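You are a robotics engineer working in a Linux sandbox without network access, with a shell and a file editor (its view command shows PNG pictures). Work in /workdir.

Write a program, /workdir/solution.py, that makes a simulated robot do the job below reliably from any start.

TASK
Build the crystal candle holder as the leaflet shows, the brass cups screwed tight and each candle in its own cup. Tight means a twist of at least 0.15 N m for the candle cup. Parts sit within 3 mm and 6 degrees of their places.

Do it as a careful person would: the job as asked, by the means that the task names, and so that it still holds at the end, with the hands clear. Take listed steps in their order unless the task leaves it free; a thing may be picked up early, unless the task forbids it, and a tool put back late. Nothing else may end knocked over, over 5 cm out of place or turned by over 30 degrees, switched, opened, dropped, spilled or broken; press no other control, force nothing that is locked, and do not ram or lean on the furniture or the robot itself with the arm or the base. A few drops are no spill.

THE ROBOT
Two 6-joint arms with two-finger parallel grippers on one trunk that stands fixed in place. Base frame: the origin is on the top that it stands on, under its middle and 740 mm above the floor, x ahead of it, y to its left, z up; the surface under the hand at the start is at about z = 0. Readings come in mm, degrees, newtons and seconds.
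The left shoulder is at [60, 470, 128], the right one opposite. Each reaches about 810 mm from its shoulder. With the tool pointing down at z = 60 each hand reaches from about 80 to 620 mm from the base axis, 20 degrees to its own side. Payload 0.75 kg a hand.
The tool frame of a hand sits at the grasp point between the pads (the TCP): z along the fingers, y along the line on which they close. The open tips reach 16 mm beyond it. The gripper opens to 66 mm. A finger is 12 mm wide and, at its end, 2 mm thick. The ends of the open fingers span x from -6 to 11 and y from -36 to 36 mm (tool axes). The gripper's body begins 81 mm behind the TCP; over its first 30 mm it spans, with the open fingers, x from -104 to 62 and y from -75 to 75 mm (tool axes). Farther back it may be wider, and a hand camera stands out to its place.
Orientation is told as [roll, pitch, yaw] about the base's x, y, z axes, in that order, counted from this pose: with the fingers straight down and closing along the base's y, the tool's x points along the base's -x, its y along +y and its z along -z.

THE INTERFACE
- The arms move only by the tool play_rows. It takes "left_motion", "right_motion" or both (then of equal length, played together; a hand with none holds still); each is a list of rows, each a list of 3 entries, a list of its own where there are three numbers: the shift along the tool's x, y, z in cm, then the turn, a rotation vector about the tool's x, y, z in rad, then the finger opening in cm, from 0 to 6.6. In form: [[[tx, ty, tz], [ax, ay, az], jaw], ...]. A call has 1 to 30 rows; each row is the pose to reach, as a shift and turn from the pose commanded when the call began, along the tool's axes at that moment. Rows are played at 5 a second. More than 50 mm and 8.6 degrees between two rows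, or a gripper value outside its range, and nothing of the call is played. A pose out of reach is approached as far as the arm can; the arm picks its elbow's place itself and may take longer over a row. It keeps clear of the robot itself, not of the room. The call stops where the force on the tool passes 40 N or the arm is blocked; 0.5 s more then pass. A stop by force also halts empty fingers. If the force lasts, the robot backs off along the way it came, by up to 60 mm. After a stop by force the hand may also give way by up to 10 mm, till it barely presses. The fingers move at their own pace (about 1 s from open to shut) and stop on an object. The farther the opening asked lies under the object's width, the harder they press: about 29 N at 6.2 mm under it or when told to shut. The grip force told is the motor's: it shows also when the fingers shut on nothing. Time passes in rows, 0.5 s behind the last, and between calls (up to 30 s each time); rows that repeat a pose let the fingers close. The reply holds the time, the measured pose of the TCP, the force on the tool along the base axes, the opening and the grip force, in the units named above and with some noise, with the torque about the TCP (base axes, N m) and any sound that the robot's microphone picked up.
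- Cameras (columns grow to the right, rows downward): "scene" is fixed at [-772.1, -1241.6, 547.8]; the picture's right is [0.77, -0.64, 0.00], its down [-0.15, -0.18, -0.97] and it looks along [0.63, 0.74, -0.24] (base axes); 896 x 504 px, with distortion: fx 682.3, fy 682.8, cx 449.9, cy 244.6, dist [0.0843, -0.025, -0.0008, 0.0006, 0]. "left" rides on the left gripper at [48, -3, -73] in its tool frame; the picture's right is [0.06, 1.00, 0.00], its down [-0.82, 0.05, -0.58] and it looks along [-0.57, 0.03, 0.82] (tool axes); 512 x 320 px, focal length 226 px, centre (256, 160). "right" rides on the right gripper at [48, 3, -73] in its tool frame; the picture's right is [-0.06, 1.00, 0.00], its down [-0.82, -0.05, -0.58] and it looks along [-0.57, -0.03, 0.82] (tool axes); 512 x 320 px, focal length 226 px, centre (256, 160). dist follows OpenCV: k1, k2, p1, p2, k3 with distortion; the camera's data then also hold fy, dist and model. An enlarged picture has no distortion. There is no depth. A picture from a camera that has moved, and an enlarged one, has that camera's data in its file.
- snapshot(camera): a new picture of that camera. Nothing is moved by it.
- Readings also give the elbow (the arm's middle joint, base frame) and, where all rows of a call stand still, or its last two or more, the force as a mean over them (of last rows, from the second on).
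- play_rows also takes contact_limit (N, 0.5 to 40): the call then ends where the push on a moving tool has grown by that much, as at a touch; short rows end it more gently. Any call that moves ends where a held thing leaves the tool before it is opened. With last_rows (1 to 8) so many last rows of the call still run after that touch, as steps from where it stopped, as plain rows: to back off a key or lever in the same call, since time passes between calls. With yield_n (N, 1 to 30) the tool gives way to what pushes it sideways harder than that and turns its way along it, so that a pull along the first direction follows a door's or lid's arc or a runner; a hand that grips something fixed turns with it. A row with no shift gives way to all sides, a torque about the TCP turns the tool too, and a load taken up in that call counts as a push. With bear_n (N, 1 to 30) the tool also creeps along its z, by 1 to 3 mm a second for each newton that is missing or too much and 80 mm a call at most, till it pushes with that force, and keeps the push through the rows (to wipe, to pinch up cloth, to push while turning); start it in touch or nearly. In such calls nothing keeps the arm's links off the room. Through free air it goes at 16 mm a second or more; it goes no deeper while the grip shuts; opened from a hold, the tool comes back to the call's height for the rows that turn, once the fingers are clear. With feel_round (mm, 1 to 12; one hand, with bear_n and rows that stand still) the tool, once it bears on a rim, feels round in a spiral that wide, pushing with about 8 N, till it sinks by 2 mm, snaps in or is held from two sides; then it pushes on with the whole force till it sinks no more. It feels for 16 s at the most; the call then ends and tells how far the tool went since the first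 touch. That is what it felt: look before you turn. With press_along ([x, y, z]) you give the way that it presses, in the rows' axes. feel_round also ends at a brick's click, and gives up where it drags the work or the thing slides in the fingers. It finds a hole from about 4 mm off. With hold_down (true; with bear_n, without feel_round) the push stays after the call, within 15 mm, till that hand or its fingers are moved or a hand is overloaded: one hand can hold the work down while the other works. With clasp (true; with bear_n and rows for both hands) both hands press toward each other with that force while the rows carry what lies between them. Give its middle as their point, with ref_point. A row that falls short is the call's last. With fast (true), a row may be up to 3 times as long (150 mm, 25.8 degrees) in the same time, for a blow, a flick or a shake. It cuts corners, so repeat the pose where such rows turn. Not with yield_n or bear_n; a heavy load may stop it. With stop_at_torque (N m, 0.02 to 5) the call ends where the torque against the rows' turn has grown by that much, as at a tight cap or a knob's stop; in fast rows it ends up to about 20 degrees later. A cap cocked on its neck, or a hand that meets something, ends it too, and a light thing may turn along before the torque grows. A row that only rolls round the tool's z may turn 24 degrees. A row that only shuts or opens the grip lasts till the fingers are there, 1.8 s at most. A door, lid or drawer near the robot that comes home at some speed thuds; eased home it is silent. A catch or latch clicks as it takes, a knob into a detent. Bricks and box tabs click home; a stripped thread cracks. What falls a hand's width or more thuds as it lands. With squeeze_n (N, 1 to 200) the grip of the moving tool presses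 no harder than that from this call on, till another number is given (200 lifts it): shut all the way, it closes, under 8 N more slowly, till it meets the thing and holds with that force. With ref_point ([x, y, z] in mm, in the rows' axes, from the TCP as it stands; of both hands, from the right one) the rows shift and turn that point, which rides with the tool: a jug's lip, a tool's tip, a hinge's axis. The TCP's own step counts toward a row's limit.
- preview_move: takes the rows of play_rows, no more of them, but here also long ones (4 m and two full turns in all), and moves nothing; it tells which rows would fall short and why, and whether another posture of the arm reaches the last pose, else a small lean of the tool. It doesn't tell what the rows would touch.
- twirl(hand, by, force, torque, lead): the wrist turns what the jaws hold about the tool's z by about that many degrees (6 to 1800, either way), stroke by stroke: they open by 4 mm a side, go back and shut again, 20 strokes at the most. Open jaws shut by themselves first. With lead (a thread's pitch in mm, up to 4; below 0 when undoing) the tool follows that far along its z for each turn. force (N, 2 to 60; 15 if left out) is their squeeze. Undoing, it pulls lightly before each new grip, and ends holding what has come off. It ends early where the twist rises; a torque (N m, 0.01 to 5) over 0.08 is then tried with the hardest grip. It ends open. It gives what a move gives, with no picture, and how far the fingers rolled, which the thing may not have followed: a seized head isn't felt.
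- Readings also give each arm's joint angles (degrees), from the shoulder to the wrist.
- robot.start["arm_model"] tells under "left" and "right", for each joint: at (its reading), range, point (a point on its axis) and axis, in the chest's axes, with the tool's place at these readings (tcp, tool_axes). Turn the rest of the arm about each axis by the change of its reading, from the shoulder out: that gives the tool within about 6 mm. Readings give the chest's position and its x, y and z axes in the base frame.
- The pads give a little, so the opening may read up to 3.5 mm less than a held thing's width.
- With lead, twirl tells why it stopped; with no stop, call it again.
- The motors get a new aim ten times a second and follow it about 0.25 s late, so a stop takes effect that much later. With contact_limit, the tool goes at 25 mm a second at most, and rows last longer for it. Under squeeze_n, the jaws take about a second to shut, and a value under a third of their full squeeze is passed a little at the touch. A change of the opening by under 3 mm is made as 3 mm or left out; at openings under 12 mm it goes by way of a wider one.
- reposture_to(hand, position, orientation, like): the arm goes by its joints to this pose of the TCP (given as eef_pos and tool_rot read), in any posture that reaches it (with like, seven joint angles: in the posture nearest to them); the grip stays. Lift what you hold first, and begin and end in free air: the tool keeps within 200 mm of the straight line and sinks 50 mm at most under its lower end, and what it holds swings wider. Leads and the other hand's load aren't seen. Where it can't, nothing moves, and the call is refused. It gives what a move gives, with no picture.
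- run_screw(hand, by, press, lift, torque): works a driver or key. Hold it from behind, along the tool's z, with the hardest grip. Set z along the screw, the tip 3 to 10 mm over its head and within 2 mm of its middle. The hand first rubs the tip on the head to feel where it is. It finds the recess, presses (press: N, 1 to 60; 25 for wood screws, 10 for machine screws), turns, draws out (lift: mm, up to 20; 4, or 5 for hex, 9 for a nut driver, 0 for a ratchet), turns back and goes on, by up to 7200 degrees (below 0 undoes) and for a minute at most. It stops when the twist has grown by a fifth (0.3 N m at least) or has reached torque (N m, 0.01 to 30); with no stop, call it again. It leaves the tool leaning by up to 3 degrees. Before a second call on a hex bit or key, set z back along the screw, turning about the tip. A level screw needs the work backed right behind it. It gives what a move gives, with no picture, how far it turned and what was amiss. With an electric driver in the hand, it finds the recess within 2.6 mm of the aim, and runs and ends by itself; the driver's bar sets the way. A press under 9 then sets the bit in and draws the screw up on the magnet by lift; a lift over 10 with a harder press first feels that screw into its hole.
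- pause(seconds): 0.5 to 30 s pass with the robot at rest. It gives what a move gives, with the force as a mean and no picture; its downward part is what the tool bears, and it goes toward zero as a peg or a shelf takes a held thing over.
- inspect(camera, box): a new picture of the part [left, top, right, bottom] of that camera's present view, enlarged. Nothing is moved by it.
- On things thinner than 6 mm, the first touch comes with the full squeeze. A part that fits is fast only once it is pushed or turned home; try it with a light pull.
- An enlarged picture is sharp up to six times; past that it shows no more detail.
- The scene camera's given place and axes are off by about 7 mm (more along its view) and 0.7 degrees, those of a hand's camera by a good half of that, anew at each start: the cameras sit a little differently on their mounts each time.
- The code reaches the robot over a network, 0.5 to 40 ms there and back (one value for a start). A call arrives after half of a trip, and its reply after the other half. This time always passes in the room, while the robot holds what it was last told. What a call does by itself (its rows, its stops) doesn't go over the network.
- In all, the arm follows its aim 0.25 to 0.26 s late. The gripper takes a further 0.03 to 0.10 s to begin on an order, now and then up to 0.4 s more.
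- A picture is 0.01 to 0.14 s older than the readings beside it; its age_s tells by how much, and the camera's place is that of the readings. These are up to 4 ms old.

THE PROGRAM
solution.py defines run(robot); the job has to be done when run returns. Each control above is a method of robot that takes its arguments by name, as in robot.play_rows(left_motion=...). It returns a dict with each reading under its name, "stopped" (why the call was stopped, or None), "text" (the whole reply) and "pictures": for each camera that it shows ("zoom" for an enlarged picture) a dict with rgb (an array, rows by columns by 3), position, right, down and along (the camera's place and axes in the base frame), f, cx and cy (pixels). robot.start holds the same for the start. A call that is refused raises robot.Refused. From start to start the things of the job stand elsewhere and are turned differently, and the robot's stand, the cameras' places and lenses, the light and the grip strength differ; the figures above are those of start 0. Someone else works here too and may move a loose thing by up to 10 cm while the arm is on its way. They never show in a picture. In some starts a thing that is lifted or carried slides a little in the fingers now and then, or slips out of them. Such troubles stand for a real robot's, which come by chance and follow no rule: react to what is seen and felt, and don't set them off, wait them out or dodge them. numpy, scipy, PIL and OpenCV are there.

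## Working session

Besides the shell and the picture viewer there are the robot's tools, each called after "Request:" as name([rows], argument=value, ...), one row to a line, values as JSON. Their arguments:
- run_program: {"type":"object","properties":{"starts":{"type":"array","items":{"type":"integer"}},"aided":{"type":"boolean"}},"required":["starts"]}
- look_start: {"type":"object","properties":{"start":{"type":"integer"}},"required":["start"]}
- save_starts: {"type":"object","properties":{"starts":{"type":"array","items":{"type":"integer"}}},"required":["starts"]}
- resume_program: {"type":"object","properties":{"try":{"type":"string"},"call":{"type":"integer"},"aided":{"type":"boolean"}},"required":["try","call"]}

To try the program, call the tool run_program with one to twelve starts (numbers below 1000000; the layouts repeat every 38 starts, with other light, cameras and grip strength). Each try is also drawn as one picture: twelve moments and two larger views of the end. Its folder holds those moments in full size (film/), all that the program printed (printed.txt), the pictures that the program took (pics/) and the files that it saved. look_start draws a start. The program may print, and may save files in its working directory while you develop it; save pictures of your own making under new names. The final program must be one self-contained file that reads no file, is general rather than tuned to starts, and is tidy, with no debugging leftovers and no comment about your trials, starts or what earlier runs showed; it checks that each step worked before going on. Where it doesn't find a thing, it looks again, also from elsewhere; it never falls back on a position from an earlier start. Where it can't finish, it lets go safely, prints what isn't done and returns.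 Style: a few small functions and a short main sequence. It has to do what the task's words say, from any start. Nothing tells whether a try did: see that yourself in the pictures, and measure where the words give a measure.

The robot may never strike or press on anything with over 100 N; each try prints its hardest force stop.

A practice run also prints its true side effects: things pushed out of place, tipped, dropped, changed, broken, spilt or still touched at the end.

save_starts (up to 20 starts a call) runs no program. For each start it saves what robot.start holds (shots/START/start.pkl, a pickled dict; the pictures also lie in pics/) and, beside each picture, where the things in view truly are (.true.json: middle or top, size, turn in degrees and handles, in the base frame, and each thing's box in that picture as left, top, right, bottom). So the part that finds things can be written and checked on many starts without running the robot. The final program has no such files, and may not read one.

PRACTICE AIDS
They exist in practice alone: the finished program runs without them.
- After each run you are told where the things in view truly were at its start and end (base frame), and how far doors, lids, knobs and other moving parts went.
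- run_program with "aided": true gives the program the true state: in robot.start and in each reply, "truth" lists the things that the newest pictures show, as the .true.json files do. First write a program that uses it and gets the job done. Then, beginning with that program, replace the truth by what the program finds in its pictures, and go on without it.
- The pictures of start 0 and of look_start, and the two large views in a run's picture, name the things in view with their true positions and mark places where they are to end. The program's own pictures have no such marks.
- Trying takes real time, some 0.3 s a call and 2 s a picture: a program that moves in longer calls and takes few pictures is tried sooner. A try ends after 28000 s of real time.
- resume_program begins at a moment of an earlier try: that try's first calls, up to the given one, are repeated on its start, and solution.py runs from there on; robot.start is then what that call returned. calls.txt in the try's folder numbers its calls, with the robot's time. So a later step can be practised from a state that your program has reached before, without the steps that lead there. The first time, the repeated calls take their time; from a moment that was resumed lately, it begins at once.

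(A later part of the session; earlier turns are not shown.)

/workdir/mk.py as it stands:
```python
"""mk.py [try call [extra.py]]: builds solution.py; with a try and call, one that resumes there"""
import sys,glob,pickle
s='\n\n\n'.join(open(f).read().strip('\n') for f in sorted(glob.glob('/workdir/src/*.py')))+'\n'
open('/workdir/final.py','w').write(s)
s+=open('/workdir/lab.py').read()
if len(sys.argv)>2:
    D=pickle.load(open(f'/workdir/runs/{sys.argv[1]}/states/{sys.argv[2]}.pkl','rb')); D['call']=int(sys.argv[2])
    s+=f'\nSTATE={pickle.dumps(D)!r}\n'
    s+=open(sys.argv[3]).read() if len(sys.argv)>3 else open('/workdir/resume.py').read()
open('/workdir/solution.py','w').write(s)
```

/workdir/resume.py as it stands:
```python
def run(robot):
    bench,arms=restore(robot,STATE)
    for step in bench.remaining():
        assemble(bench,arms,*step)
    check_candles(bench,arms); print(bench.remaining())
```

```bash
cd /workdir; python mk.py && cp final.py solution.py; sed -n 1,500p solution.py
```

```text
"""Builds the crystal candle holder.

Both arms calibrate themselves on the mat's grid and find the holder and the loose parts with their hand cameras.
Each part is looked at closely, gripped, threaded onto its rod and checked there; the cups are screwed down to a
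measured twist. After any mishap the hands are emptied, the bench is looked over again and the step is repeated.
"""
import collections
import contextlib
import copy
import functools
import itertools

import cv2
import numpy as np
from scipy import ndimage
from scipy.spatial.transform import Rotation

# ---------------------------------------------------------------- geometry (mm, radians)

X, Y, UP = np.eye(3)
DOWN = np.diag([-1.0, 1.0, -1.0])
rad = np.radians
norm = np.linalg.norm


def unit(v):
    return v / np.maximum(norm(v, axis=-1, keepdims=True), 1e-9)


def turn(rotvec):
    return cv2.Rodrigues(np.asarray(rotvec, float))[0]


def rotvec(R):
    return Rotation.from_matrix(R).as_rotvec()


def angle(a, b):
    return np.arccos(np.clip(unit(a) @ unit(b), -1, 1))


def swing(a, b):
    """The shortest rotation that takes direction a to direction b."""
    axis = np.cross(a, b)
    return turn(unit(axis if norm(axis) > 1e-6 else across(a)[0]) * angle(a, b))


def across(axis):
    """Two unit vectors square to the axis and to each other."""
    u = unit(np.cross(axis, X if abs(axis[0]) < 0.8 else Y))
    return u, np.cross(axis, u)


def frame(position, R=np.eye(3)):
    T = np.eye(4)
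    T[:3, :3], T[:3, 3] = R, position
    return T


def apply(T, points):
    return np.asarray(points) @ T[:3, :3].T + T[:3, 3]


def inverse(T):
    return frame(-T[:3, 3] @ T[:3, :3], T[:3, :3].T)


def shifted(T, by):
    return frame(T[:3, 3] + by, T[:3, :3])


def between(A, B, share):
    R = A[:3, :3] @ turn(share * rotvec(A[:3, :3].T @ B[:3, :3]))
    return frame(A[:3, 3] + share * (B[:3, 3] - A[:3, 3]), R)


def gap(A, B):
    """Distance and angle between two poses."""
    cosine = (np.trace(A[:3, :3].T @ B[:3, :3]) - 1) / 2
    return norm(A[:3, 3] - B[:3, 3]), np.arccos(np.clip(cosine, -1, 1))


# ---------------------------------------------------------------- the arms' kinematics

UPPER, FORE, HAND, BEND = 305.85, 300.0, 199.85, rad(11.227)
SHOULDER = {"left": np.array([60.0, 470, 128]), "right": np.array([60.0, -470, 128])}
SENSE = {"left": np.array([-1, 1, 1, -1, 1, -1]), "right": np.ones(6)}
LOWEST, HIGHEST = rad([-170, -100, 19, -170, 8, -172]), rad([170, 68, 175, 170, 125, 172])


def chain(side, q):
    """Tool pose, and a point on and the direction of each joint's axis."""
    waist = turn(q[0] * UP)
    shoulder = SHOULDER[side]
    elbow = shoulder + UPPER * (waist @ turn((q[1] + BEND) * Y))[:, 2]
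    fore = waist @ turn((q[1] + q[2]) * Y)
    wrist = elbow + FORE * fore[:, 2]
    pitch = fore @ turn(q[3] * UP) @ turn(q[4] * Y)
    R = pitch @ turn(q[5] * UP)
    points = np.array([shoulder, shoulder, elbow, wrist, wrist, wrist])
    axes = np.array([UP, waist[:, 1], waist[:, 1], fore[:, 2], pitch[:, 1], R[:, 2]])
    return frame(wrist + HAND * R[:, 2], R), points, axes


def forward(side, q):
    return chain(side, q)[0]


def solve(side, T):
    """Joint angles for a tool pose; beyond reach, those of the stretched arm."""
    w = T[:3, 3] - HAND * T[:3, 2] - SHOULDER[side]
    d = np.clip(norm(w), 20, UPPER + FORE - 1e-6)
    waist, lean = np.arctan2(w[1], w[0]), np.arctan2(norm(w[:2]), w[2])
    upper = lean - np.arccos((UPPER ** 2 + d * d - FORE ** 2) / (2 * UPPER * d))
    fore = lean + np.arccos((FORE ** 2 + d * d - UPPER ** 2) / (2 * FORE * d))
    M = (turn(waist * UP) @ turn(fore * Y)).T @ T[:3, :3]
    return np.array([waist, upper - BEND, fore - upper + BEND, np.arctan2(M[1, 2], M[0, 2]),
                     np.arccos(np.clip(M[2, 2], -1, 1)), np.arctan2(M[2, 1], -M[2, 0])])


def sag(side, q):
    """How far the soft joints hang below their command."""
    T, points, axes = chain(side, q)
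    loads = [(0.8, points[1:3].mean(0), 2), (0.7, points[2:4].mean(0), 3),
             (0.8, points[3] + 80 * T[:3, 2], 6)]
    torque = np.zeros(6)
    for mass, centre, joints in loads:
        levers = np.cross(centre - points[:joints], -9.81e-3 * mass * UP)
        torque[:joints] += (levers * axes[:joints]).sum(1)
    return torque * rad([0, 0.19, 0.19, 1.0, 1.0, 0])


# ---------------------------------------------------------------- moving and looking

OPEN = 66.0
FRICTION, MOST_TRIM = rad([0.2, 0.5, 0.22, 0.08, 0.1, 0.15]), rad([0.6, 1.5, 1.5, 0.6, 0.8, 0.6])


class Trouble(Exception):
    """A step did not work out."""


def camera_mount(side):
    s = 1 if side == "left" else -1
    axes = np.array([[0.0605 * s, 0.9982, 0], [-0.8165, 0.0495 * s, -0.5753], [-0.5743, 0.0348 * s, 0.8179]])
    return frame([47.7, -2.8 * s, -72.6], Rotation.from_matrix(axes.T).as_matrix())


def fingers(jaw):
    """The corners of cross sections of the two fingers, from the tip back, in the tool's axes."""
    sections = [(16, -5.5, 6, 0, 2), (-5, -12.5, 13, 2, 13), (-25, -20, 21, 4.5, 22), (-35, -24, 29, 6, 26),
                (-46, -25, 29, 7, 28), (-62, -21, 24, 7, 28)]
    corners = [[(x, jaw / 2 + y, z) for x in xs for y in (inner, outer)] for z, *xs, inner, outer in sections]
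    return np.array([corners, np.multiply(corners, [1, -1, 1])])


class Picture:
    """A hand camera's picture, put together from one or more tiles, with the camera's calibrated pose."""

    def __init__(self, arm, tiles):
        first = tiles[0]
        self.side, self.q, self.jaw = arm.side, arm.read_joints(), arm.width()
        self.f, self.centre = first["f"], np.array([first["cx"], first["cy"]]) - 0.5
        corners = np.round([(first["cy"] - tile["cy"], first["cx"] - tile["cx"]) for tile in tiles]).astype(int)
        rows, columns = first["rgb"].shape[:2]
        self.rgb = np.zeros((*corners.max(0) + (rows, columns), 3), np.uint8)
        self.seamless = np.zeros(self.rgb.shape[:2], np.uint8)
        for (v, u), tile in zip(corners, tiles):
            self.rgb[v:v + rows, u:u + columns] = tile["rgb"]
            self.seamless[v + 2:v + rows - 2, u + 2:u + columns - 2] = 1
        axes = Rotation.from_matrix(np.c_[first["right"], first["down"], first["along"]]).as_matrix()
        self.read = frame(first["position"], axes) @ inverse(camera_mount(arm.side))
        self.place(arm)

    def place(self, arm):
        self.tool = arm.corrected(self.read, self.q)
        self.pose = self.tool @ arm.mount()
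        self.eye = self.pose[:3, 3]

    def project(self, points):
        c = (points - self.eye) @ self.pose[:3, :3]
        return c[..., :2] / np.maximum(c[..., 2:], 1e-3) * self.f + self.centre

    def clear(self):
        """Where the fingers do not block the view."""
        clear = self.seamless.copy()
        for finger in self.project(apply(self.tool, fingers(self.jaw))).astype(np.int32):
            for piece in zip(finger, finger[1:]):
                cv2.fillConvexPoly(clear, cv2.convexHull(np.concatenate(piece)), 0)
        return cv2.erode(clear, np.ones((5, 5)), borderValue=0) > 0

    def shows(self, points):
        u, v = np.clip(self.project(points), 0, np.array(self.clear.shape[::-1]) - 1).astype(int).T
        return self.clear[v, u].T

    def edges(self):
        """Edges as pairs of bytes (angle: twice the gradient's, size: up to 1), at ever coarser scales."""
        colour = cv2.GaussianBlur(np.log(self.rgb.astype(np.float32) + 12), (0, 0), 1.0)
        gx, gy = (cv2.Sobel(colour, cv2.CV_32F, *order, scale=1 / 8) for order in ((1, 0), (0, 1)))
        field = np.dstack([(gx * gx - gy * gy).sum(2), (2 * gx * gy).sum(2)])
        size = norm(field, axis=-1)
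        floor = 6 * np.median(size[self.clear]) + 1e-4
        levels = [field * (self.clear / (cv2.dilate(size, np.ones((5, 5))) + floor))[..., None]]
        for gain in (1.5, 1.7, 1.8, 1.8, 1.8):
            levels.append(gain * cv2.pyrDown(levels[-1]))
        return [np.clip(100 * level + 128.5, 0, 255).astype(np.uint8) for level in levels]

    def edges_at(self, pixels, blur):
        level = int(np.clip(np.round(np.log2(blur)), 0, len(self.edges) - 1))
        places = (pixels / 2 ** level).astype(np.float32)
        values = cv2.remap(self.edges[level], places, None, cv2.INTER_LINEAR, borderValue=(128, 128))
        return ((values.astype(np.float32) - 128) / 100).view(np.complex64)[..., 0]


class Arm:
    """One arm. Poses are true ones: the calibration in `error` turns readings into them."""

    reading = None  # the robot's last reply, which tells of both arms

    def __init__(self, robot, side):
        self.robot, self.side, Arm.reading = robot, side, robot.start
        self.error = np.zeros(17)  # joint zeros, base shift, camera shift, camera turn, base tilt
        self.jaw, self.aim, self.held = OPEN, None, None
        self.heading, self.trim = np.zeros((2, 6))  # each joint's last direction, and what its command lacked

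    def get(self, name):
        return np.array(self.reading[f"{self.side}_{name}"], float)

    def width(self):
        return float(self.get("grip_width"))

    def read_joints(self):
        return rad(np.delete(self.get("joint angles"), 2)) * SENSE[self.side]

    def read_pose(self):
        R = Rotation.from_euler("xyz", self.get("tool_rot"), degrees=True).as_matrix()
        return frame(self.get("eef_pos"), R @ DOWN)

    def corrected(self, read, q):
        return self.pose_at(q) @ inverse(forward(self.side, q)) @ read

    def base(self):
        tilt, foot = turn(np.r_[self.error[15:], 0]), SHOULDER[self.side] * [1, 1, 0]
        return frame(foot - tilt @ foot + self.error[6:9], tilt)

    def mount(self):
        nominal = camera_mount(self.side)
        return frame(nominal[:3, 3] + self.error[9:12], turn(self.error[12:15]) @ nominal[:3, :3])

    def pose(self):
        return self.corrected(self.read_pose(), self.read_joints())

    def joints(self, T=None):
        """The joint readings at which the tool truly stands at T (default: where it is)."""
        T = self.pose() if T is None else T
        return solve(self.side, inverse(self.base()) @ T) - self.error[:6]

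    def pose_at(self, q):
        return self.base() @ forward(self.side, q + self.error[:6])

    def ask(self, name, **arguments):
        try:
            return getattr(self.robot, name)(**arguments)
        except self.robot.Refused as refusal:
            raise Trouble(f"{name} was refused: {refusal}") from None

    def call(self, name, **arguments):
        Arm.reading = self.ask(name, **arguments)
        return self.reading["stopped"]

    def anchor(self):
        """In free air: command the pose that holds the arm where it is, so that the command is known."""
        self.call("pause", seconds=0.5)
        q = self.read_joints()
        q = np.clip(q - sag(self.side, q), LOWEST - rad([4, 3, 2, 4, 4, 2]), HIGHEST + rad([4, 1, 2, 4, 0.5, 2]))
        self.aim, (self.heading, self.trim) = forward(self.side, q), np.zeros((2, 6))
        angles = Rotation.from_matrix(self.aim[:3, :3] @ DOWN).as_euler("xyz", degrees=True)
        with contextlib.suppress(Trouble):
            self.call("reposture_to", hand=self.side, position=self.aim[:3, 3].tolist(), orientation=angles.tolist(),
                      like=np.insert(np.degrees(q * SENSE[self.side]), 2, 0).tolist())

    def rows(self, aims):
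        rows, last = [], np.zeros(3)
        for T in inverse(self.aim) @ aims:
            short = rotvec(T[:3, :3])
            last = min(short, short - 2 * np.pi * unit(short), key=lambda way: norm(way - last))
            rows.append([(T[:3, 3] / 10).tolist(), last.tolist(), self.jaw / 10])
        return {f"{self.side}_motion": rows}

    def play(self, aims, **options):
        """Command these poses, one a row. Tells whether the torque that was asked for has ended the move."""
        for first in range(0, len(aims), 30):
            stopped = self.call("play_rows", **self.rows(aims[first:first + 30]), **options)
            self.aim = aims[first:first + 30][-1]
            if stopped or "out of reach" in self.reading["text"]:
                self.anchor()
                if "torque grew" in str(stopped):
                    return True
                raise Trouble(f"the {self.side} arm was stopped: {stopped or 'out of reach'}")
        return False

    def may_go(self, *legs):
        """Whether the robot, which keeps clear of its own body, would go through these joint readings."""
        way = [leg[i] for leg in legs for i in np.unique(np.linspace(0, len(leg) - 1, 30 // len(legs)).astype(int))]
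        aims = [forward(self.side, q - sag(self.side, q)) for q in way]
        return "every row is in reach" in self.ask("preview_move", **self.rows(aims))["text"]

    def follow(self, way, step=35.0, **options):
        """Go through these joint readings, making up for sag, friction and the last errors."""
        here, command, aims = self.joints(), solve(self.side, self.aim), []
        for q in way:
            need = np.tanh((q - here) / rad(0.1))
            self.heading += np.abs(need) * (np.sign(need) - self.heading)
            self.trim *= np.exp(-np.abs(q - here).max() / rad(40))
            goal = q - sag(self.side, q) + FRICTION * self.heading + self.trim
            goal[2] = max(goal[2], BEND + rad(4))
            aims += rows_between(self.side, command, goal, step)
            here, command = q, goal
        self.play(aims, **options)
        self.trim = np.clip(self.trim + 0.6 * (here - self.joints()), -MOST_TRIM, MOST_TRIM)

    def straight(self, T, step=35.0, **options):
        """Move the tool to T in a straight line."""
        self.follow(self.line(self.pose(), T, min(step, 15)), step, **options)

    def line(self, A, B, step=15.0):
        distance, turned = gap(A, B)
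        count = int(max(distance / step, turned / 0.1)) + 1
        return [self.joints(between(A, B, (i + 1) / count)) for i in range(count)]

    def settle(self, T, within, step=8.0):
        """Move the tool to T and nudge it until it stands there or bears on something; sideways errors count most."""
        for _ in range(10):
            if norm((self.pose() - T)[:3, 3] * [1, 1, 0.5]) < within and gap(self.pose(), T)[1] < rad(2):
                return
            self.straight(T, step)
            if self.get("contact_force")[2] > 14:
                return

    def roll(self, by, sink=0.0, **options):
        """Turn the tool about its own axis, with its command sunk along it so that it bears down."""
        steps = np.linspace(0, by, int(by / rad(8)) + 2)[1:]
        return self.play([self.aim @ frame(sink * UP, turn(step * UP)) for step in steps], **options)

    def eased(self, T, bend=28):
        """T, leaned outward as far as it takes for the elbow to stay bent by so many degrees."""
        hinge = unit(np.cross(T[:3, 3] - SHOULDER[self.side], UP))
        for lean in rad(np.arange(16)):
            leaned = frame(T[:3, 3], turn(lean * hinge) @ T[:3, :3])
            if self.joints(leaned)[2] > rad(bend):
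                break
        return leaned

    def set_jaw(self, opening, **options):
        self.jaw = float(opening)
        self.play([self.aim], **options)

    def look(self, *boxes):
        self.call("pause", seconds=0.5)  # a picture is older than its readings, so the arm has to be at rest
        replies = [self.ask("inspect", camera=self.side, box=[int(v) for v in box]) for box in boxes]
        return Picture(self, [reply["pictures"]["zoom"] for reply in replies])

    def look_around(self):
        """The upper two thirds of the camera's view, enlarged three times."""
        return self.look(*[(x, y, x + 171, y + 107) for x in (0, 170, 341) for y in (0, 106)])

    def look_at(self, point, radius):
        """An enlarged picture of what lies within radius of the point."""
        c = apply(inverse(self.pose() @ self.mount()), point)
        half = np.clip(225.7 * radius * norm(c) / max(c[2], 1) ** 2, 27, 160) * np.array([1.6, 1])
        middle = np.clip(225.7 * c[:2] / max(c[2], 1) + [256, 160], half, [512, 320] - half)
        return self.look(np.r_[middle - half, middle + half].round())


def rows_between(side, q0, q1, step):
    """Poses from q0 to q1 by the joints, near enough to each other to be rows."""
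    for count in itertools.count(1):
        poses = [forward(side, q0 + (q1 - q0) * i / count) for i in range(count + 1)]
        gaps = np.array([gap(a, b) for a, b in zip(poses, poses[1:])])
        if gaps[:, 0].max() < max(step, 10) * 1.3 and gaps[:, 1].max() < 0.14:
            return poses[1:]


# ---------------------------------------------------------------- calibration on the mat's grid

MAT_TOP, GRID = 9.0, 20.0
SURVEY = {
    "left": [[-3, -13, 86, -25, 89, -155], [-52, -15, 101, -22, 70, -128], [-12, -12, 80, -3, 110, 13],
             [-36, -9, 85, 33, 102, 58], [-28, 9, 57, -15, 106, 95], [-61, -14, 87, -16, 106, 70],
             [-62, -13, 81, 2, 111, 127], [-67, -14, 93, 27, 78, 136], [-2, -29, 103, -11, 109, 80]],
    "right": [[27, -33, 100, 0, 108, -71], [84, -20, 97, -31, 84, -111], [51, 8, 57, 4, 111, -70],
              [29, 11, 57, 11, 109, -3], [62, -28, 98, 19, 111, 24], [48, -27, 106, 32, 84, 85],
              [42, 16, 54, 31, 105, 141], [43, 7, 64, -7, 81, 139], [5, -23, 103, 29, 77, 126]]}
HOLDER_VIEW = {"left": [-58, -22, 95, 0, 62, 0], "right": [63, -35, 105, 0, 60, 0]}
PARKED = rad([0, -15, 90, 0, 100, 0])
ERROR_SPREAD = np.r_[rad([3, 0.7, 0.7, 5, 4, 3]), 15, 15, 1, 4, 4, 4, rad([0.4, 0.4, 0.3, 0.5, 0.5])]


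def mat_colour(rgb):
    r, g, b = cv2.split(cv2.GaussianBlur(rgb.astype(np.float32), (0, 0), 2))
    total = r + g + b + 1
    return ((g - r) / total > 0.06) & ((g - b) / total > -0.05) & (total > 90)


def grid_marks(picture):
    """Pieces of the mat's thin light lines: both ends of each, as rays in the camera's axes."""
    grey = cv2.GaussianBlur(np.log(picture.rgb.sum(2, dtype=np.float32) + 20), (0, 0), 1.5)
    gx, gy, xx, xy, yy = (cv2.Sobel(grey, cv2.CV_32F, a, b) / (8 if a + b == 1 else 4)
                          for a, b in ((1, 0), (0, 1), (2, 0), (1, 1), (0, 2)))
    spread = np.hypot((xx - yy) / 2, xy)
    crest, flank = (xx + yy) / 2 - spread, (xx + yy) / 2 + spread
    normal = np.exp(0.5j * np.arctan2(-2 * xy, yy - xx))
    off = -(gx * normal.real + gy * normal.imag) / np.minimum(crest, -1e-6)
    on = cv2.erode(mat_colour(picture.rgb) * picture.seamless, np.ones((9, 9))) > 0
    on &= (crest < -0.004) & (np.abs(flank) < -0.3 * crest) & (np.abs(off) < 0.7)
    count, label = cv2.connectedComponents(on.astype(np.uint8))
    v, u = np.nonzero(on)
    point, label = u + 1j * v + (off * normal)[on], label[on]
    size = np.bincount(label, minlength=count)

    def mean(values):
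        total = np.bincount(label, values.real, count) + 1j * np.bincount(label, values.imag, count)
        return total / np.maximum(size, 1)

    middle = mean(point)
    along, scatter = mean((point - middle[label]) ** 2), mean(np.abs(point - middle[label]) ** 2).real
    good = (np.abs(along) > 16) & (scatter - np.abs(along) < 0.5)
    ends = (middle + np.sqrt(3 * along) * [[-1], [1]] - complex(*picture.centre))[:, good].T / picture.f
    return np.stack([ends.real, ends.imag, np.ones(ends.shape)], axis=-1)


def calibrate(arm, pictures):
    """Fit the arm's errors so that the grid is square and regular in all views."""
    marks = [(picture, grid_marks(picture)) for picture in pictures]
    if sum(len(rays) for _, rays in marks) < 200:
        raise Trouble(f"the {arm.side} camera does not show the mat's grid")

    def on_mat(error):
        arm.error = error
        ends = []
        for picture, rays in marks:
            picture.place(arm)
            rays = rays @ picture.pose[:3, :3].T
            ends.append(picture.eye[:2] + rays[..., :2] * (MAT_TOP - picture.eye[2]) / np.minimum(rays[..., 2:], -0.05))
        return np.concatenate(ends)

    def bearings(error):
        return np.angle(np.diff(on_mat(error), axis=1)[:, 0] @ [1, 1j])

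    def places(error):
        return on_mat(error)[square, :, family[square]]

    def misfit(ends):
        return np.r_[(ends.mean(1) + GRID / 2) % GRID - GRID / 2, ends[:, 0] - ends[:, 1]]

    def fit(residual, error, scales):
        for scale in scales:
            error = gauss_newton(residual, error, ERROR_SPREAD, scale, weight=0.5)
        return error

    def scales(widths):
        return [np.repeat([width, 0.3], square.sum()) for width in widths]

    level = fit(lambda error: np.sin(4 * bearings(error)) / 4, np.zeros(17), [0.3, 0.1, 0.04, 0.02])
    square = np.abs(np.sin(2 * bearings(level))) < 0.15
    family = (np.abs(np.cos(bearings(level))) > 0.7).astype(int)
    at_level, slopes = places(level), jacobian(places, level, ERROR_SPREAD)

    def roughly(error):
        return misfit(at_level + slopes @ ((error - level) / ERROR_SPREAD))

    doubt = ERROR_SPREAD * np.r_[0.2, 0.5, 0.5, 0.02, 0.05, 0.2, 0.5, 0.5, np.ones(4), np.zeros(5)]
    guesses = level + np.random.default_rng(0).normal(size=(40, 17)) * doubt
    best = min((fit(roughly, guess, scales([5, 2])) for guess in guesses),
               key=lambda error: np.minimum(np.abs(roughly(error)), 2).sum())
    error = fit(lambda error: misfit(places(error)), best, scales([2, 1, 0.5]))
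    error[6:8] = (error[6:8] + GRID / 2) % GRID - GRID / 2
    if np.mean(np.abs(misfit(places(error))[:square.sum()]) < 1) < 0.85:
        arm.error = np.zeros(17)
        raise Trouble(f"the {arm.side} arm's views of the grid do not agree")
    for picture in pictures:
        picture.place(arm)


def jacobian(function, x, steps):
    y = function(x)
    return np.stack([function(x + 1e-4 * step) - y for step in np.diag(steps)], axis=-1) / 1e-4


def gauss_newton(residual, x, spread, scale, weight=1.0, rounds=3):
    """Robust least squares; x is expected within `spread` of zero, residuals within `scale`."""
    for _ in range(rounds):
        r, J = residual(x) / scale, jacobian(lambda x: residual(x) / scale, x, spread)
        w = weight / (1 + r * r) ** 1.5
        x = x - spread * np.linalg.solve(J.T @ (J * w[:, None]) + np.eye(len(x)), J.T @ (w * r) + x / spread)
    return x
```

```bash
cd /workdir; sed -n 501,1010p final.py
```

```text
# ---------------------------------------------------------------- the parts, and fitting them to pictures

class Shape:
    """A solid of revolution. Its outline (radius, height) runs from the top's inside round to the bottom's."""

    def __init__(self, name, outline, smooth=False):
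        self.name, self.outline, self.smooth = name, np.array(outline, float), smooth
        self.radius, self.top = self.outline.max(0)
        self.bottom = self.outline[:, 1].min()
        self.solid = np.zeros((int((self.top - self.bottom) * 4) + 4, int(self.radius * 4) + 3), np.uint8)
        cv2.fillPoly(self.solid, [np.round(self.cell(*self.outline.T)).astype(np.int32)], 1)
        self.solid = cv2.erode(self.solid, np.ones((3, 3)))

    def cell(self, r, z):
        return np.stack([r, z - self.bottom + 0.25], axis=-1) * 4

    def hides(self, points, eye):
        """Which of these points the solid hides from the eye (all in its own axes)."""
        way = points[:, None] + unit(eye - points)[:, None] * np.linspace(0.8, 7.5, 28)[:, None] ** 2
        cells = np.round(self.cell(norm(way[..., :2], axis=-1), way[..., 2])).astype(int)
        cells = np.clip(cells, 0, np.array(self.solid.shape[::-1]) - 1)
        return self.solid[cells[..., 1], cells[..., 0]].any(1)

    @functools.cache
    def contour(self, distance, elevation):
        """Points on the edges seen from an eye in the x-z plane, each with the edge's direction (n by 6)."""
        return self.edges(distance * np.array([np.cos(elevation), 0, np.sin(elevation)]))

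    def edges(self, eye):
        pieces = [flanks(a, b, eye) for a, b in itertools.pairwise(self.outline) if b[1] < a[1]]
        for i in np.nonzero(self.outline[:, 0])[0]:
            circle = ring(*self.outline[i])
            if self.smooth:
                upper, lower = (faces(circle, *self.outline[j:j + 2], eye) for j in (i - 1, i))
                circle = circle[upper != lower]
            pieces.append(circle)
        edges = np.concatenate(pieces)
        edges = edges[~self.hides(edges[:, :3], eye)]
        sights = unit(edges[:, :3] - eye) * norm(eye)
        return edges[~np.tril(norm(sights[:, None] - sights, axis=-1) < 0.9, -1).any(1)]  # coinciding edges count once


class Ball(Shape):
    """A glass ball with two flats and a bore: its silhouette and the bore are what shows."""

    def edges(self, eye):
        near, a = self.radius / norm(eye), np.linspace(0, 2 * np.pi, 120, endpoint=False)[:, None]
        outward = np.cos(a) * Y + np.sin(a) * np.cross(unit(eye), Y)
        circle = np.c_[self.radius * (near * unit(eye) + np.sqrt(1 - near ** 2) * outward),
                       np.cross(unit(eye), outward)]
        flats = np.r_[ring(*self.outline[0]), ring(*self.outline[-1])]
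        rims = (np.sign(flats[:, 2]) * eye[2] > self.top) != (flats[:, :3] @ eye > self.radius ** 2)
        return np.r_[circle[np.abs(circle[:, 2]) < self.top], flats[rims], flanks((3.6, 18), (3.6, -18), eye),
                     ring(4.6, self.top), ring(4.6, self.bottom)]


class Planted(Shape):
    """A candle whose foot is hidden in the rack or in a cup."""

    def edges(self, eye):
        edges = np.r_[super().edges(eye), ring(*self.outline[1])]
        return edges[edges[:, 2] > -20]


def ring(r, z):
    a = np.linspace(0, 2 * np.pi, int(np.clip(3 * r, 12, 60)), endpoint=False)
    return np.c_[r * np.cos(a), r * np.sin(a), z + 0 * a, -np.sin(a), np.cos(a), 0 * a]


def faces(circle, a, b, eye):
    """Where on this circle the cone from outline point a to b is turned toward the eye."""
    normals = (a[1] - b[1]) * unit(circle[:, :3] * [1, 1, 0]) + (b[0] - a[0]) * UP
    return (normals * (eye - circle[:, :3])).sum(1) > 0


def flanks(a, b, eye):
    """The two straight silhouette lines of the cone from outline point a to b."""
    cosine = (a[0] + (b[0] - a[0]) * (eye[2] - a[1]) / (b[1] - a[1])) / (eye[0] + 1e-9)
    if abs(cosine) >= 1:
        return np.zeros((0, 6))
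    start, end = (np.array([r * cosine, r * np.sqrt(1 - cosine ** 2), z]) for r, z in (a, b))
    count = int(norm(np.cross(end - start, unit(eye))) / 2 + 0.5)
    line = np.c_[np.linspace(start, end, 2 * count + 1)[1::2], np.tile(unit(end - start), (count, 1))]
    return np.r_[line, line * [1, -1, 1, 1, -1, 1]]


BALL = Ball("ball", [(12, 19), (22.5, 0), (12, -19)])
SPOOL = Shape("spool", [(3.6, 6), (4.6, 7), (12, 7), (13, 4), (10.2, 2.4), (10.2, -2.4), (13, -4), (12, -7),
                        (4.6, -7), (3.6, -6)])
DISH = Shape("dish", [(3.6, 0), (4.6, 1), (21, 1), (25.5, 7), (27, 7), (27, 1.5), (13, -5), (12, -7),
                      (4.6, -7), (3.6, -6)])
CUP = Shape("cup", [(0, -2), (11.2, -2), (11.2, 15.5), (12.4, 17), (14.9, 17), (14.9, -5), (10.6, -17),
                    (4.5, -17), (3.3, -15.8), (0, -9)])
CANDLE = Shape("candle", [(0, 45), (2.7, 45), (9.7, 37.3), (10.6, 4), (10.6, -43.5), (9.5, -45), (0, -45)], smooth=True)
SYMMETRIC = (BALL, SPOOL)  # the same either way up
PLANTED = Planted("candle", CANDLE.outline, smooth=True)
COLLAR = Shape("collar", [(3, 0), (14.5, 0), (14.5, -2), (12, -6), (19, -10.5), (19, -14), (0, -14)])
RODS = {name: Shape("rod", [(0, 0), (2.2, 0), (3, -0.8), (3, -length), (0, -length)])
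        for name, length in dict(medium=107, tall=159, short=55).items()}


class Part:
    """A shape at a place."""

    def __init__(self, shape, centre, axis=UP, score=0.0):
        self.shape, self.centre, self.axis, self.score = shape, np.array(centre, float), axis, score

    def moved(self, T):
        return Part(self.shape, apply(T, self.centre), T[:3, :3] @ self.axis, self.score)

    def nudged(self, step):
        """Shifted by the first three numbers and turned by the last three."""
        return Part(self.shape, self.centre + step[:3], turn(step[3:]) @ self.axis)

    def contour(self, eye):
        sight = eye - self.centre
        level = unit(sight - sight @ self.axis * self.axis + 1e-3 * across(self.axis)[0])
        axes = np.array([level, np.cross(self.axis, level), self.axis])
        elevation = np.round((np.pi / 2 - angle(sight, self.axis)) / 0.04) * 0.04
        edges = self.shape.contour(np.exp(np.round(np.log(norm(sight)) * 8) / 8), elevation)
        return self.centre + edges[:, :3] @ axes, edges[:, 3:] @ axes


def agreement(parts, pictures, steps, blur):
    """How well the pictures' edges follow the parts' (0 to 1) after each of these small common steps."""
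    total, count = np.zeros(len(steps)), 0
    middle = np.mean([part.centre for part in parts], axis=0)
    for picture in pictures:
        points, alongs = (np.concatenate(v) for v in zip(*(part.contour(picture.eye) for part in parts)))
        shown = picture.shows(points)
        if shown.sum() < 8:
            continue
        points, alongs = points[shown], alongs[shown]
        pixels = picture.project(points)
        direction = unit(picture.project(points + 0.1 * alongs) - pixels) @ [1, 1j]
        motions = np.r_[np.repeat(np.eye(3)[:, None], len(points), 1), np.cross(np.eye(3)[:, None], points - middle)]
        slopes = (picture.project(points + 1e-3 * motions) - pixels) / 1e-3
        places = pixels + np.tensordot(steps, slopes, 1)
        edges = picture.edges_at(places, blur * np.median(norm(slopes[:3], axis=-1).max(0)))
        total -= (edges @ np.conj(direction) ** 2).real
        count += len(points)
    return total / max(count, 30)


def outermost(parts, pictures, steps, blur):
    """Agreement for glass close by, which shows rings inside its outline too, but none outside it."""
    nearer = np.r_[2.5 * unit(pictures[0].eye - parts[0].centre), 0, 0, 0]
    outside = np.maximum(0, agreement(parts, pictures, steps + nearer, blur)) if blur < 0.25 else 0
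    return agreement(parts, pictures, steps, blur) - outside


def fit(parts, pictures, spread, measure=agreement, rounds=12, finest=0.1):
    """Move the parts together, by about the spread (6 by n) at most, until they match the pictures."""
    random, spread = np.random.default_rng(0), np.atleast_2d(spread)
    reach = max(part.shape.radius for part in parts)
    done, width = np.zeros(len(spread)), np.eye(len(spread))
    for _ in range(rounds):
        tries = random.normal(size=(300, len(spread))) @ width
        steps = tries @ spread
        blur = max(finest, 0.3 * (steps * np.r_[1, 1, 1, np.full(3, reach)]).std(0).max())
        scores = measure(parts, pictures, steps, blur)
        scores -= 0.005 * scores.max() * norm(done + tries, axis=1) ** 2
        best = tries[np.argsort(-scores)[:20]]
        done += best.mean(0)
        width = np.linalg.cholesky(0.8 * np.atleast_2d(np.cov(best.T)) + 0.2 * width.T @ width).T
        step, middle = best.mean(0) @ spread, np.mean([part.centre for part in parts], axis=0)
        move = frame(middle + step[:3] - turn(step[3:]) @ middle, turn(step[3:]))
        parts = [part.moved(move) for part in parts]
    for part in parts:
        part.score = measure([part], pictures, np.zeros((1, 6)), finest)[0]
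    return parts


def fit_part(part, pictures, spread):
    """Fit a single part. Of a standing candle only the upper half counts."""
    shape = PLANTED if part.shape is CANDLE and part.axis[2] == 1 else part.shape
    seen = fit([Part(shape, part.centre, part.axis)], pictures, spread)[0]
    return Part(part.shape, seen.centre, seen.axis, seen.score)


def freedom(shift, tilt=0.0, axis=UP):
    """A spread for `fit`: shifts along x, y and z, and tilts of the axis."""
    rows = np.r_[np.c_[np.diag(np.broadcast_to(shift, 3)), np.zeros((3, 3))],
                 np.c_[np.zeros((2, 3)), tilt * np.array(across(axis))]]
    return rows[rows.any(1)]


# ---------------------------------------------------------------- keeping clear of things

def block(centre, half, radius=0.0, R=np.eye(3)):
    """A box, widened in its own plan by a radius: with no half sizes in x and y, a cylinder."""
    return np.r_[centre, half, radius, R.ravel()]


def box(low, high):
    return block(np.add(low, high) / 2, np.subtract(high, low) / 2)


def envelope(part):
    shape = part.shape
    middle = part.centre + part.axis * (shape.top + shape.bottom) / 2
    return block(middle, [0, 0, (shape.top - shape.bottom) / 2], shape.radius, swing(UP, part.axis))


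def distances(points, blocks):
    """How far each point lies outside the nearest block."""
    nearest = np.full(points.shape[:-1], np.inf)
    for b in blocks:
        x, y, z = np.moveaxis(np.abs((points - b[:3]) @ b[7:].reshape(3, 3)) - b[3:6], -1, 0)
        flat = np.hypot(np.maximum(x, 0), np.maximum(y, 0)) + np.minimum(np.maximum(x, y), 0) - b[6]
        outside = np.hypot(np.maximum(flat, 0), np.maximum(z, 0)) + np.minimum(np.maximum(flat, z), 0)
        nearest = np.minimum(nearest, outside)
    return nearest


def hand_spheres(jaw, held=None):
    """Spheres (x, y, z, radius in the tool's axes) that cover the hand and what it holds."""
    finger = [(-5, 10, 1.5, 15, 1.2), (-5, 8, 4, 6, 4), (-7.5, 8, 7.5, -5, 6), (-10, 11, 11, -16, 8),
              (-13, 15, 14, -28, 10), (-14, 18, 17, -42, 12), (-10, 12, 17, -58, 13), (-10, 12, 17, -74, 13)]
    spheres = [(x, side * (jaw / 2 + y), z, r) for *xs, y, z, r in finger for x in xs for side in (-1, 1)]
    spheres += [(x, y, -85, 13) for x in (-11, 11) for y in np.linspace(-63, 63, 9)]
    spheres += [(x, side * y, -101, 12) for x, y in ((30, 45), (50, 25)) for side in (-1, 1)]
    spheres += [(0, 0, z, 32) for z in (-115, -150, -190)] + [(52, 0, -84, 15), (32, 0, -87, 7)]
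    spheres += [(x, y, z, 18) for x, z in ((-100, -108), (-80, -120)) for y in (-10, 10)]
    spheres += [(-55, 0, -130, 18), (-30, 0, -95, 10)]
    if held:
        u, v = across(held.axis)
        ring = [0 * u] + [held.shape.radius * (np.cos(a) * u + np.sin(a) * v) for a in np.arange(8) * np.pi / 4]
        levels = np.linspace(held.shape.bottom, held.shape.top, 3)
        spheres += [(*(held.centre + z * held.axis + out), 0) for z in levels for out in ring]
    return np.array(spheres, float)


def clearances(arm, way, spheres, blocks):
    """For each of these joint readings, the room left round the fingertips and round the rest of the arm."""
    centres = []
    for q in way:
        tool, joints, _ = chain(arm.side, q + arm.error[:6])
        centres.append(np.r_[apply(tool, spheres[:, :3]), np.linspace(joints[2], joints[3], 8)])
    room = distances(apply(arm.base(), centres), blocks) - np.r_[spheres[:, 3], 50, np.full(7, 32)]
    return room[:, :8].min(1), room[:, 8:].min(1)


def joint_room(q):
    """How far, in degrees, the joints are from the ends of their ranges."""
    return np.degrees(np.minimum(q - LOWEST, HIGHEST - q).min(axis=-1))


def spaced(corners):
    """Joint readings close to each other along straight pieces."""
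    reach = np.array([550, 600, 450, 220, 220, 120])
    pieces = [np.linspace(a, b, int(norm((b - a) * reach) / 15) + 2) for a, b in itertools.pairwise(corners)]
    return np.concatenate(pieces)


def routes(arm, goal, spheres, blocks, margin=22.0):
    """Clear ways to the goal (joint readings), each given by its corners: first the plain ones."""
    start, random = arm.joints(), np.random.default_rng(0)
    ends = np.minimum(*clearances(arm, [start, goal], spheres, blocks)) - 2
    if ends[1] < -3:
        return

    def raised(q, lift, scatter):
        T = shifted(arm.pose_at(q), lift * UP)
        wrist = apply(T, -HAND * UP) - SHOULDER[arm.side]
        T = shifted(T, -unit(wrist) * np.clip(norm(wrist) - 0.97 * (UPPER + FORE), 0, lift))
        return arm.joints(T) + random.normal(size=6) * scatter

    drawn_in = [np.r_[q[0], PARKED[1:5], q[5]] for q in (start, goal)]
    plain = sorted(itertools.product((0, 50, 110, 180, 260), repeat=2), key=sum)
    tries = [(*lifts, via, 0, widening) for widening in (0.15, 0.03) for via in ([], drawn_in) for lifts in plain]
    tries += [(*random.uniform(0, 260, 2), via, rad(scatter), 0.05)
              for scatter in np.linspace(3, 25, 200) for via in ([], drawn_in)]
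    for first, last, via, scatter, widening in tries:
        corners = [raised(start, first, scatter), *via, raised(goal, last, scatter)]
        corners = np.clip(corners, LOWEST + 0.05, HIGHEST - 0.02)
        way = spaced([start, *corners, goal])
        gone = np.r_[0, np.cumsum(norm(np.diff([forward(arm.side, q)[:3, 3] for q in way], axis=0), axis=1))]
        needed = np.minimum(margin, np.minimum(ends[0] + widening * gone, ends[1] + widening * (gone[-1] - gone)))
        if np.all(np.minimum(*clearances(arm, way, spheres, blocks)) > needed):
            yield [start, *corners, goal]


# ---------------------------------------------------------------- finding things

CELL = 2.0
PLAN = np.stack(np.meshgrid(np.arange(-110, 700, CELL), np.arange(-420, 540, CELL), indexing="ij"), axis=-1)
COLLAR_TOP, ROD_PITCH, RACK_FLOOR, RACK_PITCH = 42.5, 100.0, 14.0, 45.0
SLIDING = np.r_[freedom([3, 3, 0.5]), [[0, 0, 0, 0, 0, 0.01]]]


def plan_points(z):
    return np.dstack([PLAN, np.broadcast_to(z, PLAN.shape[:2])])


def overlooks(picture, points):
    """Which of the points the picture shows from above, rather than from the side."""
    return picture.shows(points) & (unit(picture.eye - points)[..., 2] > 0.65)


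def showing(pictures, point):
    return [picture for picture in pictures if overlooks(picture, np.array([point]))[0]]


def find_mat(pictures):
    """Two opposite corners of the mat."""
    points, votes = plan_points(MAT_TOP), 0
    for picture in pictures:
        pixels = picture.project(points).astype(np.float32)
        on_mat = cv2.remap(mat_colour(picture.rgb).astype(np.uint8), pixels, None, cv2.INTER_NEAREST)
        votes = votes + overlooks(picture, points) * np.where(on_mat, 2, -1)
    mask = ndimage.binary_opening(votes > 0, iterations=2)
    if mask.sum() < 5000:
        raise Trouble("the mat is not to be seen")
    rows, columns = [np.nonzero(size > 0.3 * size.max())[0][[0, -1]] for size in (mask.sum(1), mask.sum(0))]
    return PLAN[rows, columns]


def search(parts, pictures, reach, step=2.0):
    """Shift the parts over the bench, by up to `reach`, to where they match the pictures best."""
    line = np.arange(-reach, reach + 0.1, step)
    steps = np.array([[x, y, 0, 0, 0, 0] for x in line for y in line])
    scores = agreement(parts, pictures, steps, 0.7 * step).reshape(len(line), -1)
    scores -= np.maximum(*(np.quantile(scores, 0.25, axis, keepdims=True) for axis in (0, 1)))  # long straight edges
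    return [Part(part.shape, part.centre + steps[scores.argmax(), :3], part.axis, scores.max()) for part in parts]


def sweep(parts, pictures, mat, name):
    """Search the whole mat for a group of parts that is given round the origin."""
    tiles = itertools.product(np.arange(mat[0, 0] + 50, mat[1, 0], 60), np.arange(mat[0, 1] + 90, mat[1, 1] - 60, 60))
    finds = [search([part.moved(frame([x, y, 0])) for part in parts], showing(pictures, [x, y, 60]), 30, 3)
             for x, y in tiles]
    finds = [fit(found, pictures, SLIDING) for found in sorted(finds, key=lambda found: -found[0].score)[:3]]
    best = max(finds, key=lambda found: sum(part.score for part in found))
    if np.mean([part.score for part in best]) < 0.18:
        raise Trouble(f"the {name} are not to be seen")
    return best


def find_rods(pictures, mat):
    """The three rods, each placed by its tip."""
    feet = COLLAR_TOP * UP + ROD_PITCH * np.array([Y, 0 * Y, -Y])
    parts = [Part(rod, foot - rod.bottom * UP) for rod, foot in zip(RODS.values(), feet)]
    return dict(zip(RODS, sweep(parts + [Part(COLLAR, foot) for foot in feet], pictures, mat, "rods")))


def find_slots(pictures, mat):
    """The three candles as they stand in their rack."""
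    row = [Part(CANDLE, [0, n * RACK_PITCH, RACK_FLOOR - CANDLE.bottom]) for n in (-1, 0, 1)]
    return sweep(row, pictures, mat, "candles")


def redness(candle, pictures):
    """How much redder than green the candle is, where the pictures are not overexposed."""
    ratios = []
    for picture in pictures:
        sideways = unit(np.cross(candle.axis, picture.eye - candle.centre))
        points = candle.centre + np.mgrid[0:38:3, -6:7:3].reshape(2, -1).T @ [candle.axis, sideways]
        u, v = picture.project(points[picture.shows(points)]).astype(int).T
        ratios += [(r + 1.0) / (g + 1.0) for r, g, b in picture.rgb[v, u] if max(r, g, b) < 245]
    return np.median(ratios or [1.0])


def align(arms, pictures):
    """The grid leaves each arm's place open by whole squares; the holder, which both see, settles that."""
    mat = find_mat(pictures)
    left, right = (find_rods([p for p in pictures if p.side == arm.side], mat)["tall"].centre[:2] for arm in arms)
    arms[1].error[6:8] += GRID * np.round((left - right) / GRID)
    common = (arms[0].error[6:8] + arms[1].error[6:8]) / 2
    for arm in arms:
        arm.error[6:8] -= common
        for picture in pictures:
            if picture.side == arm.side:
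                picture.place(arm)


def plan_edges(pictures, heights):
    """The edges that the pictures show at these heights, in the plan: real along x and y, imaginary askew."""
    points, field, count = plan_points(heights), 0, 0
    for picture in pictures:
        seen, pixels = overlooks(picture, points), picture.project(points)
        along_x = unit(picture.project(points + X) - pixels) @ [1, 1j]
        edges = picture.edges_at(pixels, picture.f / (picture.eye[2] - 20))
        field, count = field + seen * edges * np.conj(along_x) ** 2, count + seen
    return field / np.sqrt(count * (count + 1.0) + 1e-6)


def roundness(edges, radius):
    """For each cell of the plan, how much the edges circle round it at about this radius."""
    offset = CELL * (np.arange(-18, 19)[:, None] - 1j * np.arange(-18, 19))
    band = np.exp(-((np.abs(offset) - radius) / 2.5) ** 2)
    return cv2.filter2D(edges, -1, 2 * band * np.sin(2 * np.angle(offset)) / band.sum())


def brassy(redder, yellower, brighter):
    return np.clip(yellower, 0, 0.5)


def waxy(redder, yellower, brighter):
    return (np.hypot(redder, yellower) > 0.1) & (redder + yellower > -0.45) & (yellower < 0.15) & (brighter > -0.3)


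def papery(redder, yellower, brighter):
    return (redder + yellower < -0.15) & (brighter > -0.1)


def tinted(pictures, heights, tint, blur):
    """For each cell of the plan, a tint that the pictures show at these heights, judged against the bench's wood."""
    points, total, count = plan_points(heights), np.zeros(heights.shape), 0
    for picture in pictures:
        seen, pixels = overlooks(picture, points), picture.project(points).astype(np.float32)
        r, g, b = cv2.split(np.log(cv2.remap(cv2.blur(picture.rgb, (5, 5)), pixels, None, cv2.INTER_LINEAR) + 15.0))
        wood = seen & (r > g + 0.05)
        if wood.sum() > 500:
            total, count = total + seen * tint(*(c - np.median(c[wood]) for c in (r - g, g - b, g))), count + seen
    return cv2.GaussianBlur(total / np.maximum(count, 1), (0, 0), blur / CELL)


def find_leaflet(pictures, holder):
    """The pose of the middle of the lower edge of the leaflet, which leans behind the holder."""
    paper = tinted(pictures, np.zeros(PLAN.shape[:2]), papery, 2)
    strips = np.array([[[x, y, 0] for x in xs for y in range(-205, 206, 5)] for xs in ((4, 10), (-4, -10))])

    def contrast(T):
        cells = (apply(T, strips)[..., :2] - PLAN[0, 0]) / CELL
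        return ndimage.map_coordinates(paper, np.moveaxis(cells, -1, 0), order=1).mean(1) @ [1, -1]

    places = itertools.product(range(96, 156, 4), range(-120, 121, 6), rad(np.arange(-6, 7, 1.5)))
    return max((frame(holder * [1, 1, 0] + [x, y, 0], turn(yaw * UP)) for x, y, yaw in places), key=contrast)


def peaks(strength, least):
    """The places in the plan where the strength peaks, strongest first."""
    peak = (strength == ndimage.maximum_filter(strength, 15)) & (strength > least)
    return PLAN[peak][np.argsort(-strength[peak])]


def level(mat, place):
    return MAT_TOP * np.all((place > mat[0]) & (place < mat[1]), axis=-1)


def resting(shape, place, ground, azimuth=0.0, tilt=0.0):
    """The shape as it stands on the ground with its axis leaning so."""
    r, z = shape.outline.T
    height = np.max(r * np.sin(tilt) - z * np.cos(tilt))
    if shape is BALL and np.cos(tilt) * shape.radius < shape.top:
        height = shape.radius
    return Part(shape, np.r_[place, ground + height], turn(azimuth * UP) @ turn(tilt * Y) @ UP)


def ways_to_lie(shape, place, mat):
    """Upright, on its side or its taper, or leaning off the mat's edge or corner."""
    ways = [(ground, 0, 0) for ground in {level(mat, place + step) for step in (-14, 0, 14)}]
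    lying = {BALL: range(0, 180, 30), SPOOL: range(0, 180, 15), CUP: range(0, 360, 15), CANDLE: range(0, 360, 8)}
    ways += [(level(mat, place), azimuth, 55) for azimuth in range(0, 360, 40) if shape is BALL]
    ways += [(level(mat, place), azimuth, 70) for azimuth in range(0, 360, 20) if shape is CUP]
    ways += [(level(mat, place), azimuth, 90) for azimuth in lying.get(shape, ())]
    for azimuth in range(0, 360, 45):
        outward = shape.radius * turn(rad(azimuth) * UP)[:2, 0]
        if shape is not BALL and level(mat, place - outward) > level(mat, place + outward):
            ways += [(0, azimuth, tilt) for tilt in (14, 26, 38) + (105,) * (shape is CUP)]
    return [resting(shape, place, ground, *rad(angles)) for ground, *angles in ways]


def refit(part, pictures, shift):
    """Fit a part that lies on the bench, leaving it only the freedom that it has there."""
    if part.axis[2] == 1:
        spread = freedom([shift, shift, 0.3])
    elif abs(part.axis[2]) < 1e-6 and part.shape is not BALL:
        spread = np.r_[freedom([shift, shift, 0.3]), [[0, 0, 0, 0, 0, 0.12]]]
    else:
        spread = freedom([shift, shift, 0.3 if part.shape is BALL and part.axis[2] < 0.75 else 2.5], 0.15, part.axis)
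    return fit_part(part, pictures, spread)


def merit(part):
    return part.score + 0.02 * (part.axis[2] == 1)


def examine(shapes, place, mat, pictures, reach=16, step=2.0):
    """The part that best explains what the pictures show near this place."""
    rough = [search([way], pictures, reach, step)[0] for shape in shapes for way in ways_to_lie(shape, place, mat)]
    rough = sorted(rough, key=merit, reverse=True)
    return max((refit(part, pictures, 1.5) for part in rough[:4 if rough[0].score > 0.08 else 1]), key=merit)


def find_loose(pictures, mat, vacant):
    """All balls, spools, dishes and cups that seem to lie in the vacant cells of the plan."""
    def at(place, shapes):
        views = showing(pictures, [*place, 20])
        part = examine(shapes, place, mat, views)
        part.score *= len(views) / (len(views) + 0.5)
        if part.shape is BALL and part.axis[2] < 1:  # only a close look tells how a glass ball lies
            part.axis, part.centre[2] = UP, level(mat, part.centre[:2]) + BALL.top
        return part

    ground = level(mat, PLAN)
    cups = [at(place, [CUP]) for place in peaks(tinted(pictures, ground + 17, brassy, 6) * vacant, 0.16)[:6]]
    high, low = (plan_edges(pictures, ground + height).imag for height in (19, 14))  # the grid and the grain run square
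    strength = np.max([1.3 * roundness(high, 22.5), roundness(high, 16), roundness(low, 13)], axis=0)
    others = [at(place, [BALL, SPOOL, DISH]) for place in peaks(strength * vacant, 0.06)[:32]]
    parts = []
    for part in sorted(cups + others, key=lambda part: -part.score * (2 if part.shape is CUP else 1)):
        if all(norm(part.centre - p.centre) > 0.8 * (part.shape.radius + p.shape.radius) for p in parts):
            parts.append(part)
    return [part for part in parts if part.score > 0.08]


def find_stray_candles(pictures, mat, vacant):
    """What seem to be candles lying or standing in the vacant cells of the plan, likeliest first."""
```

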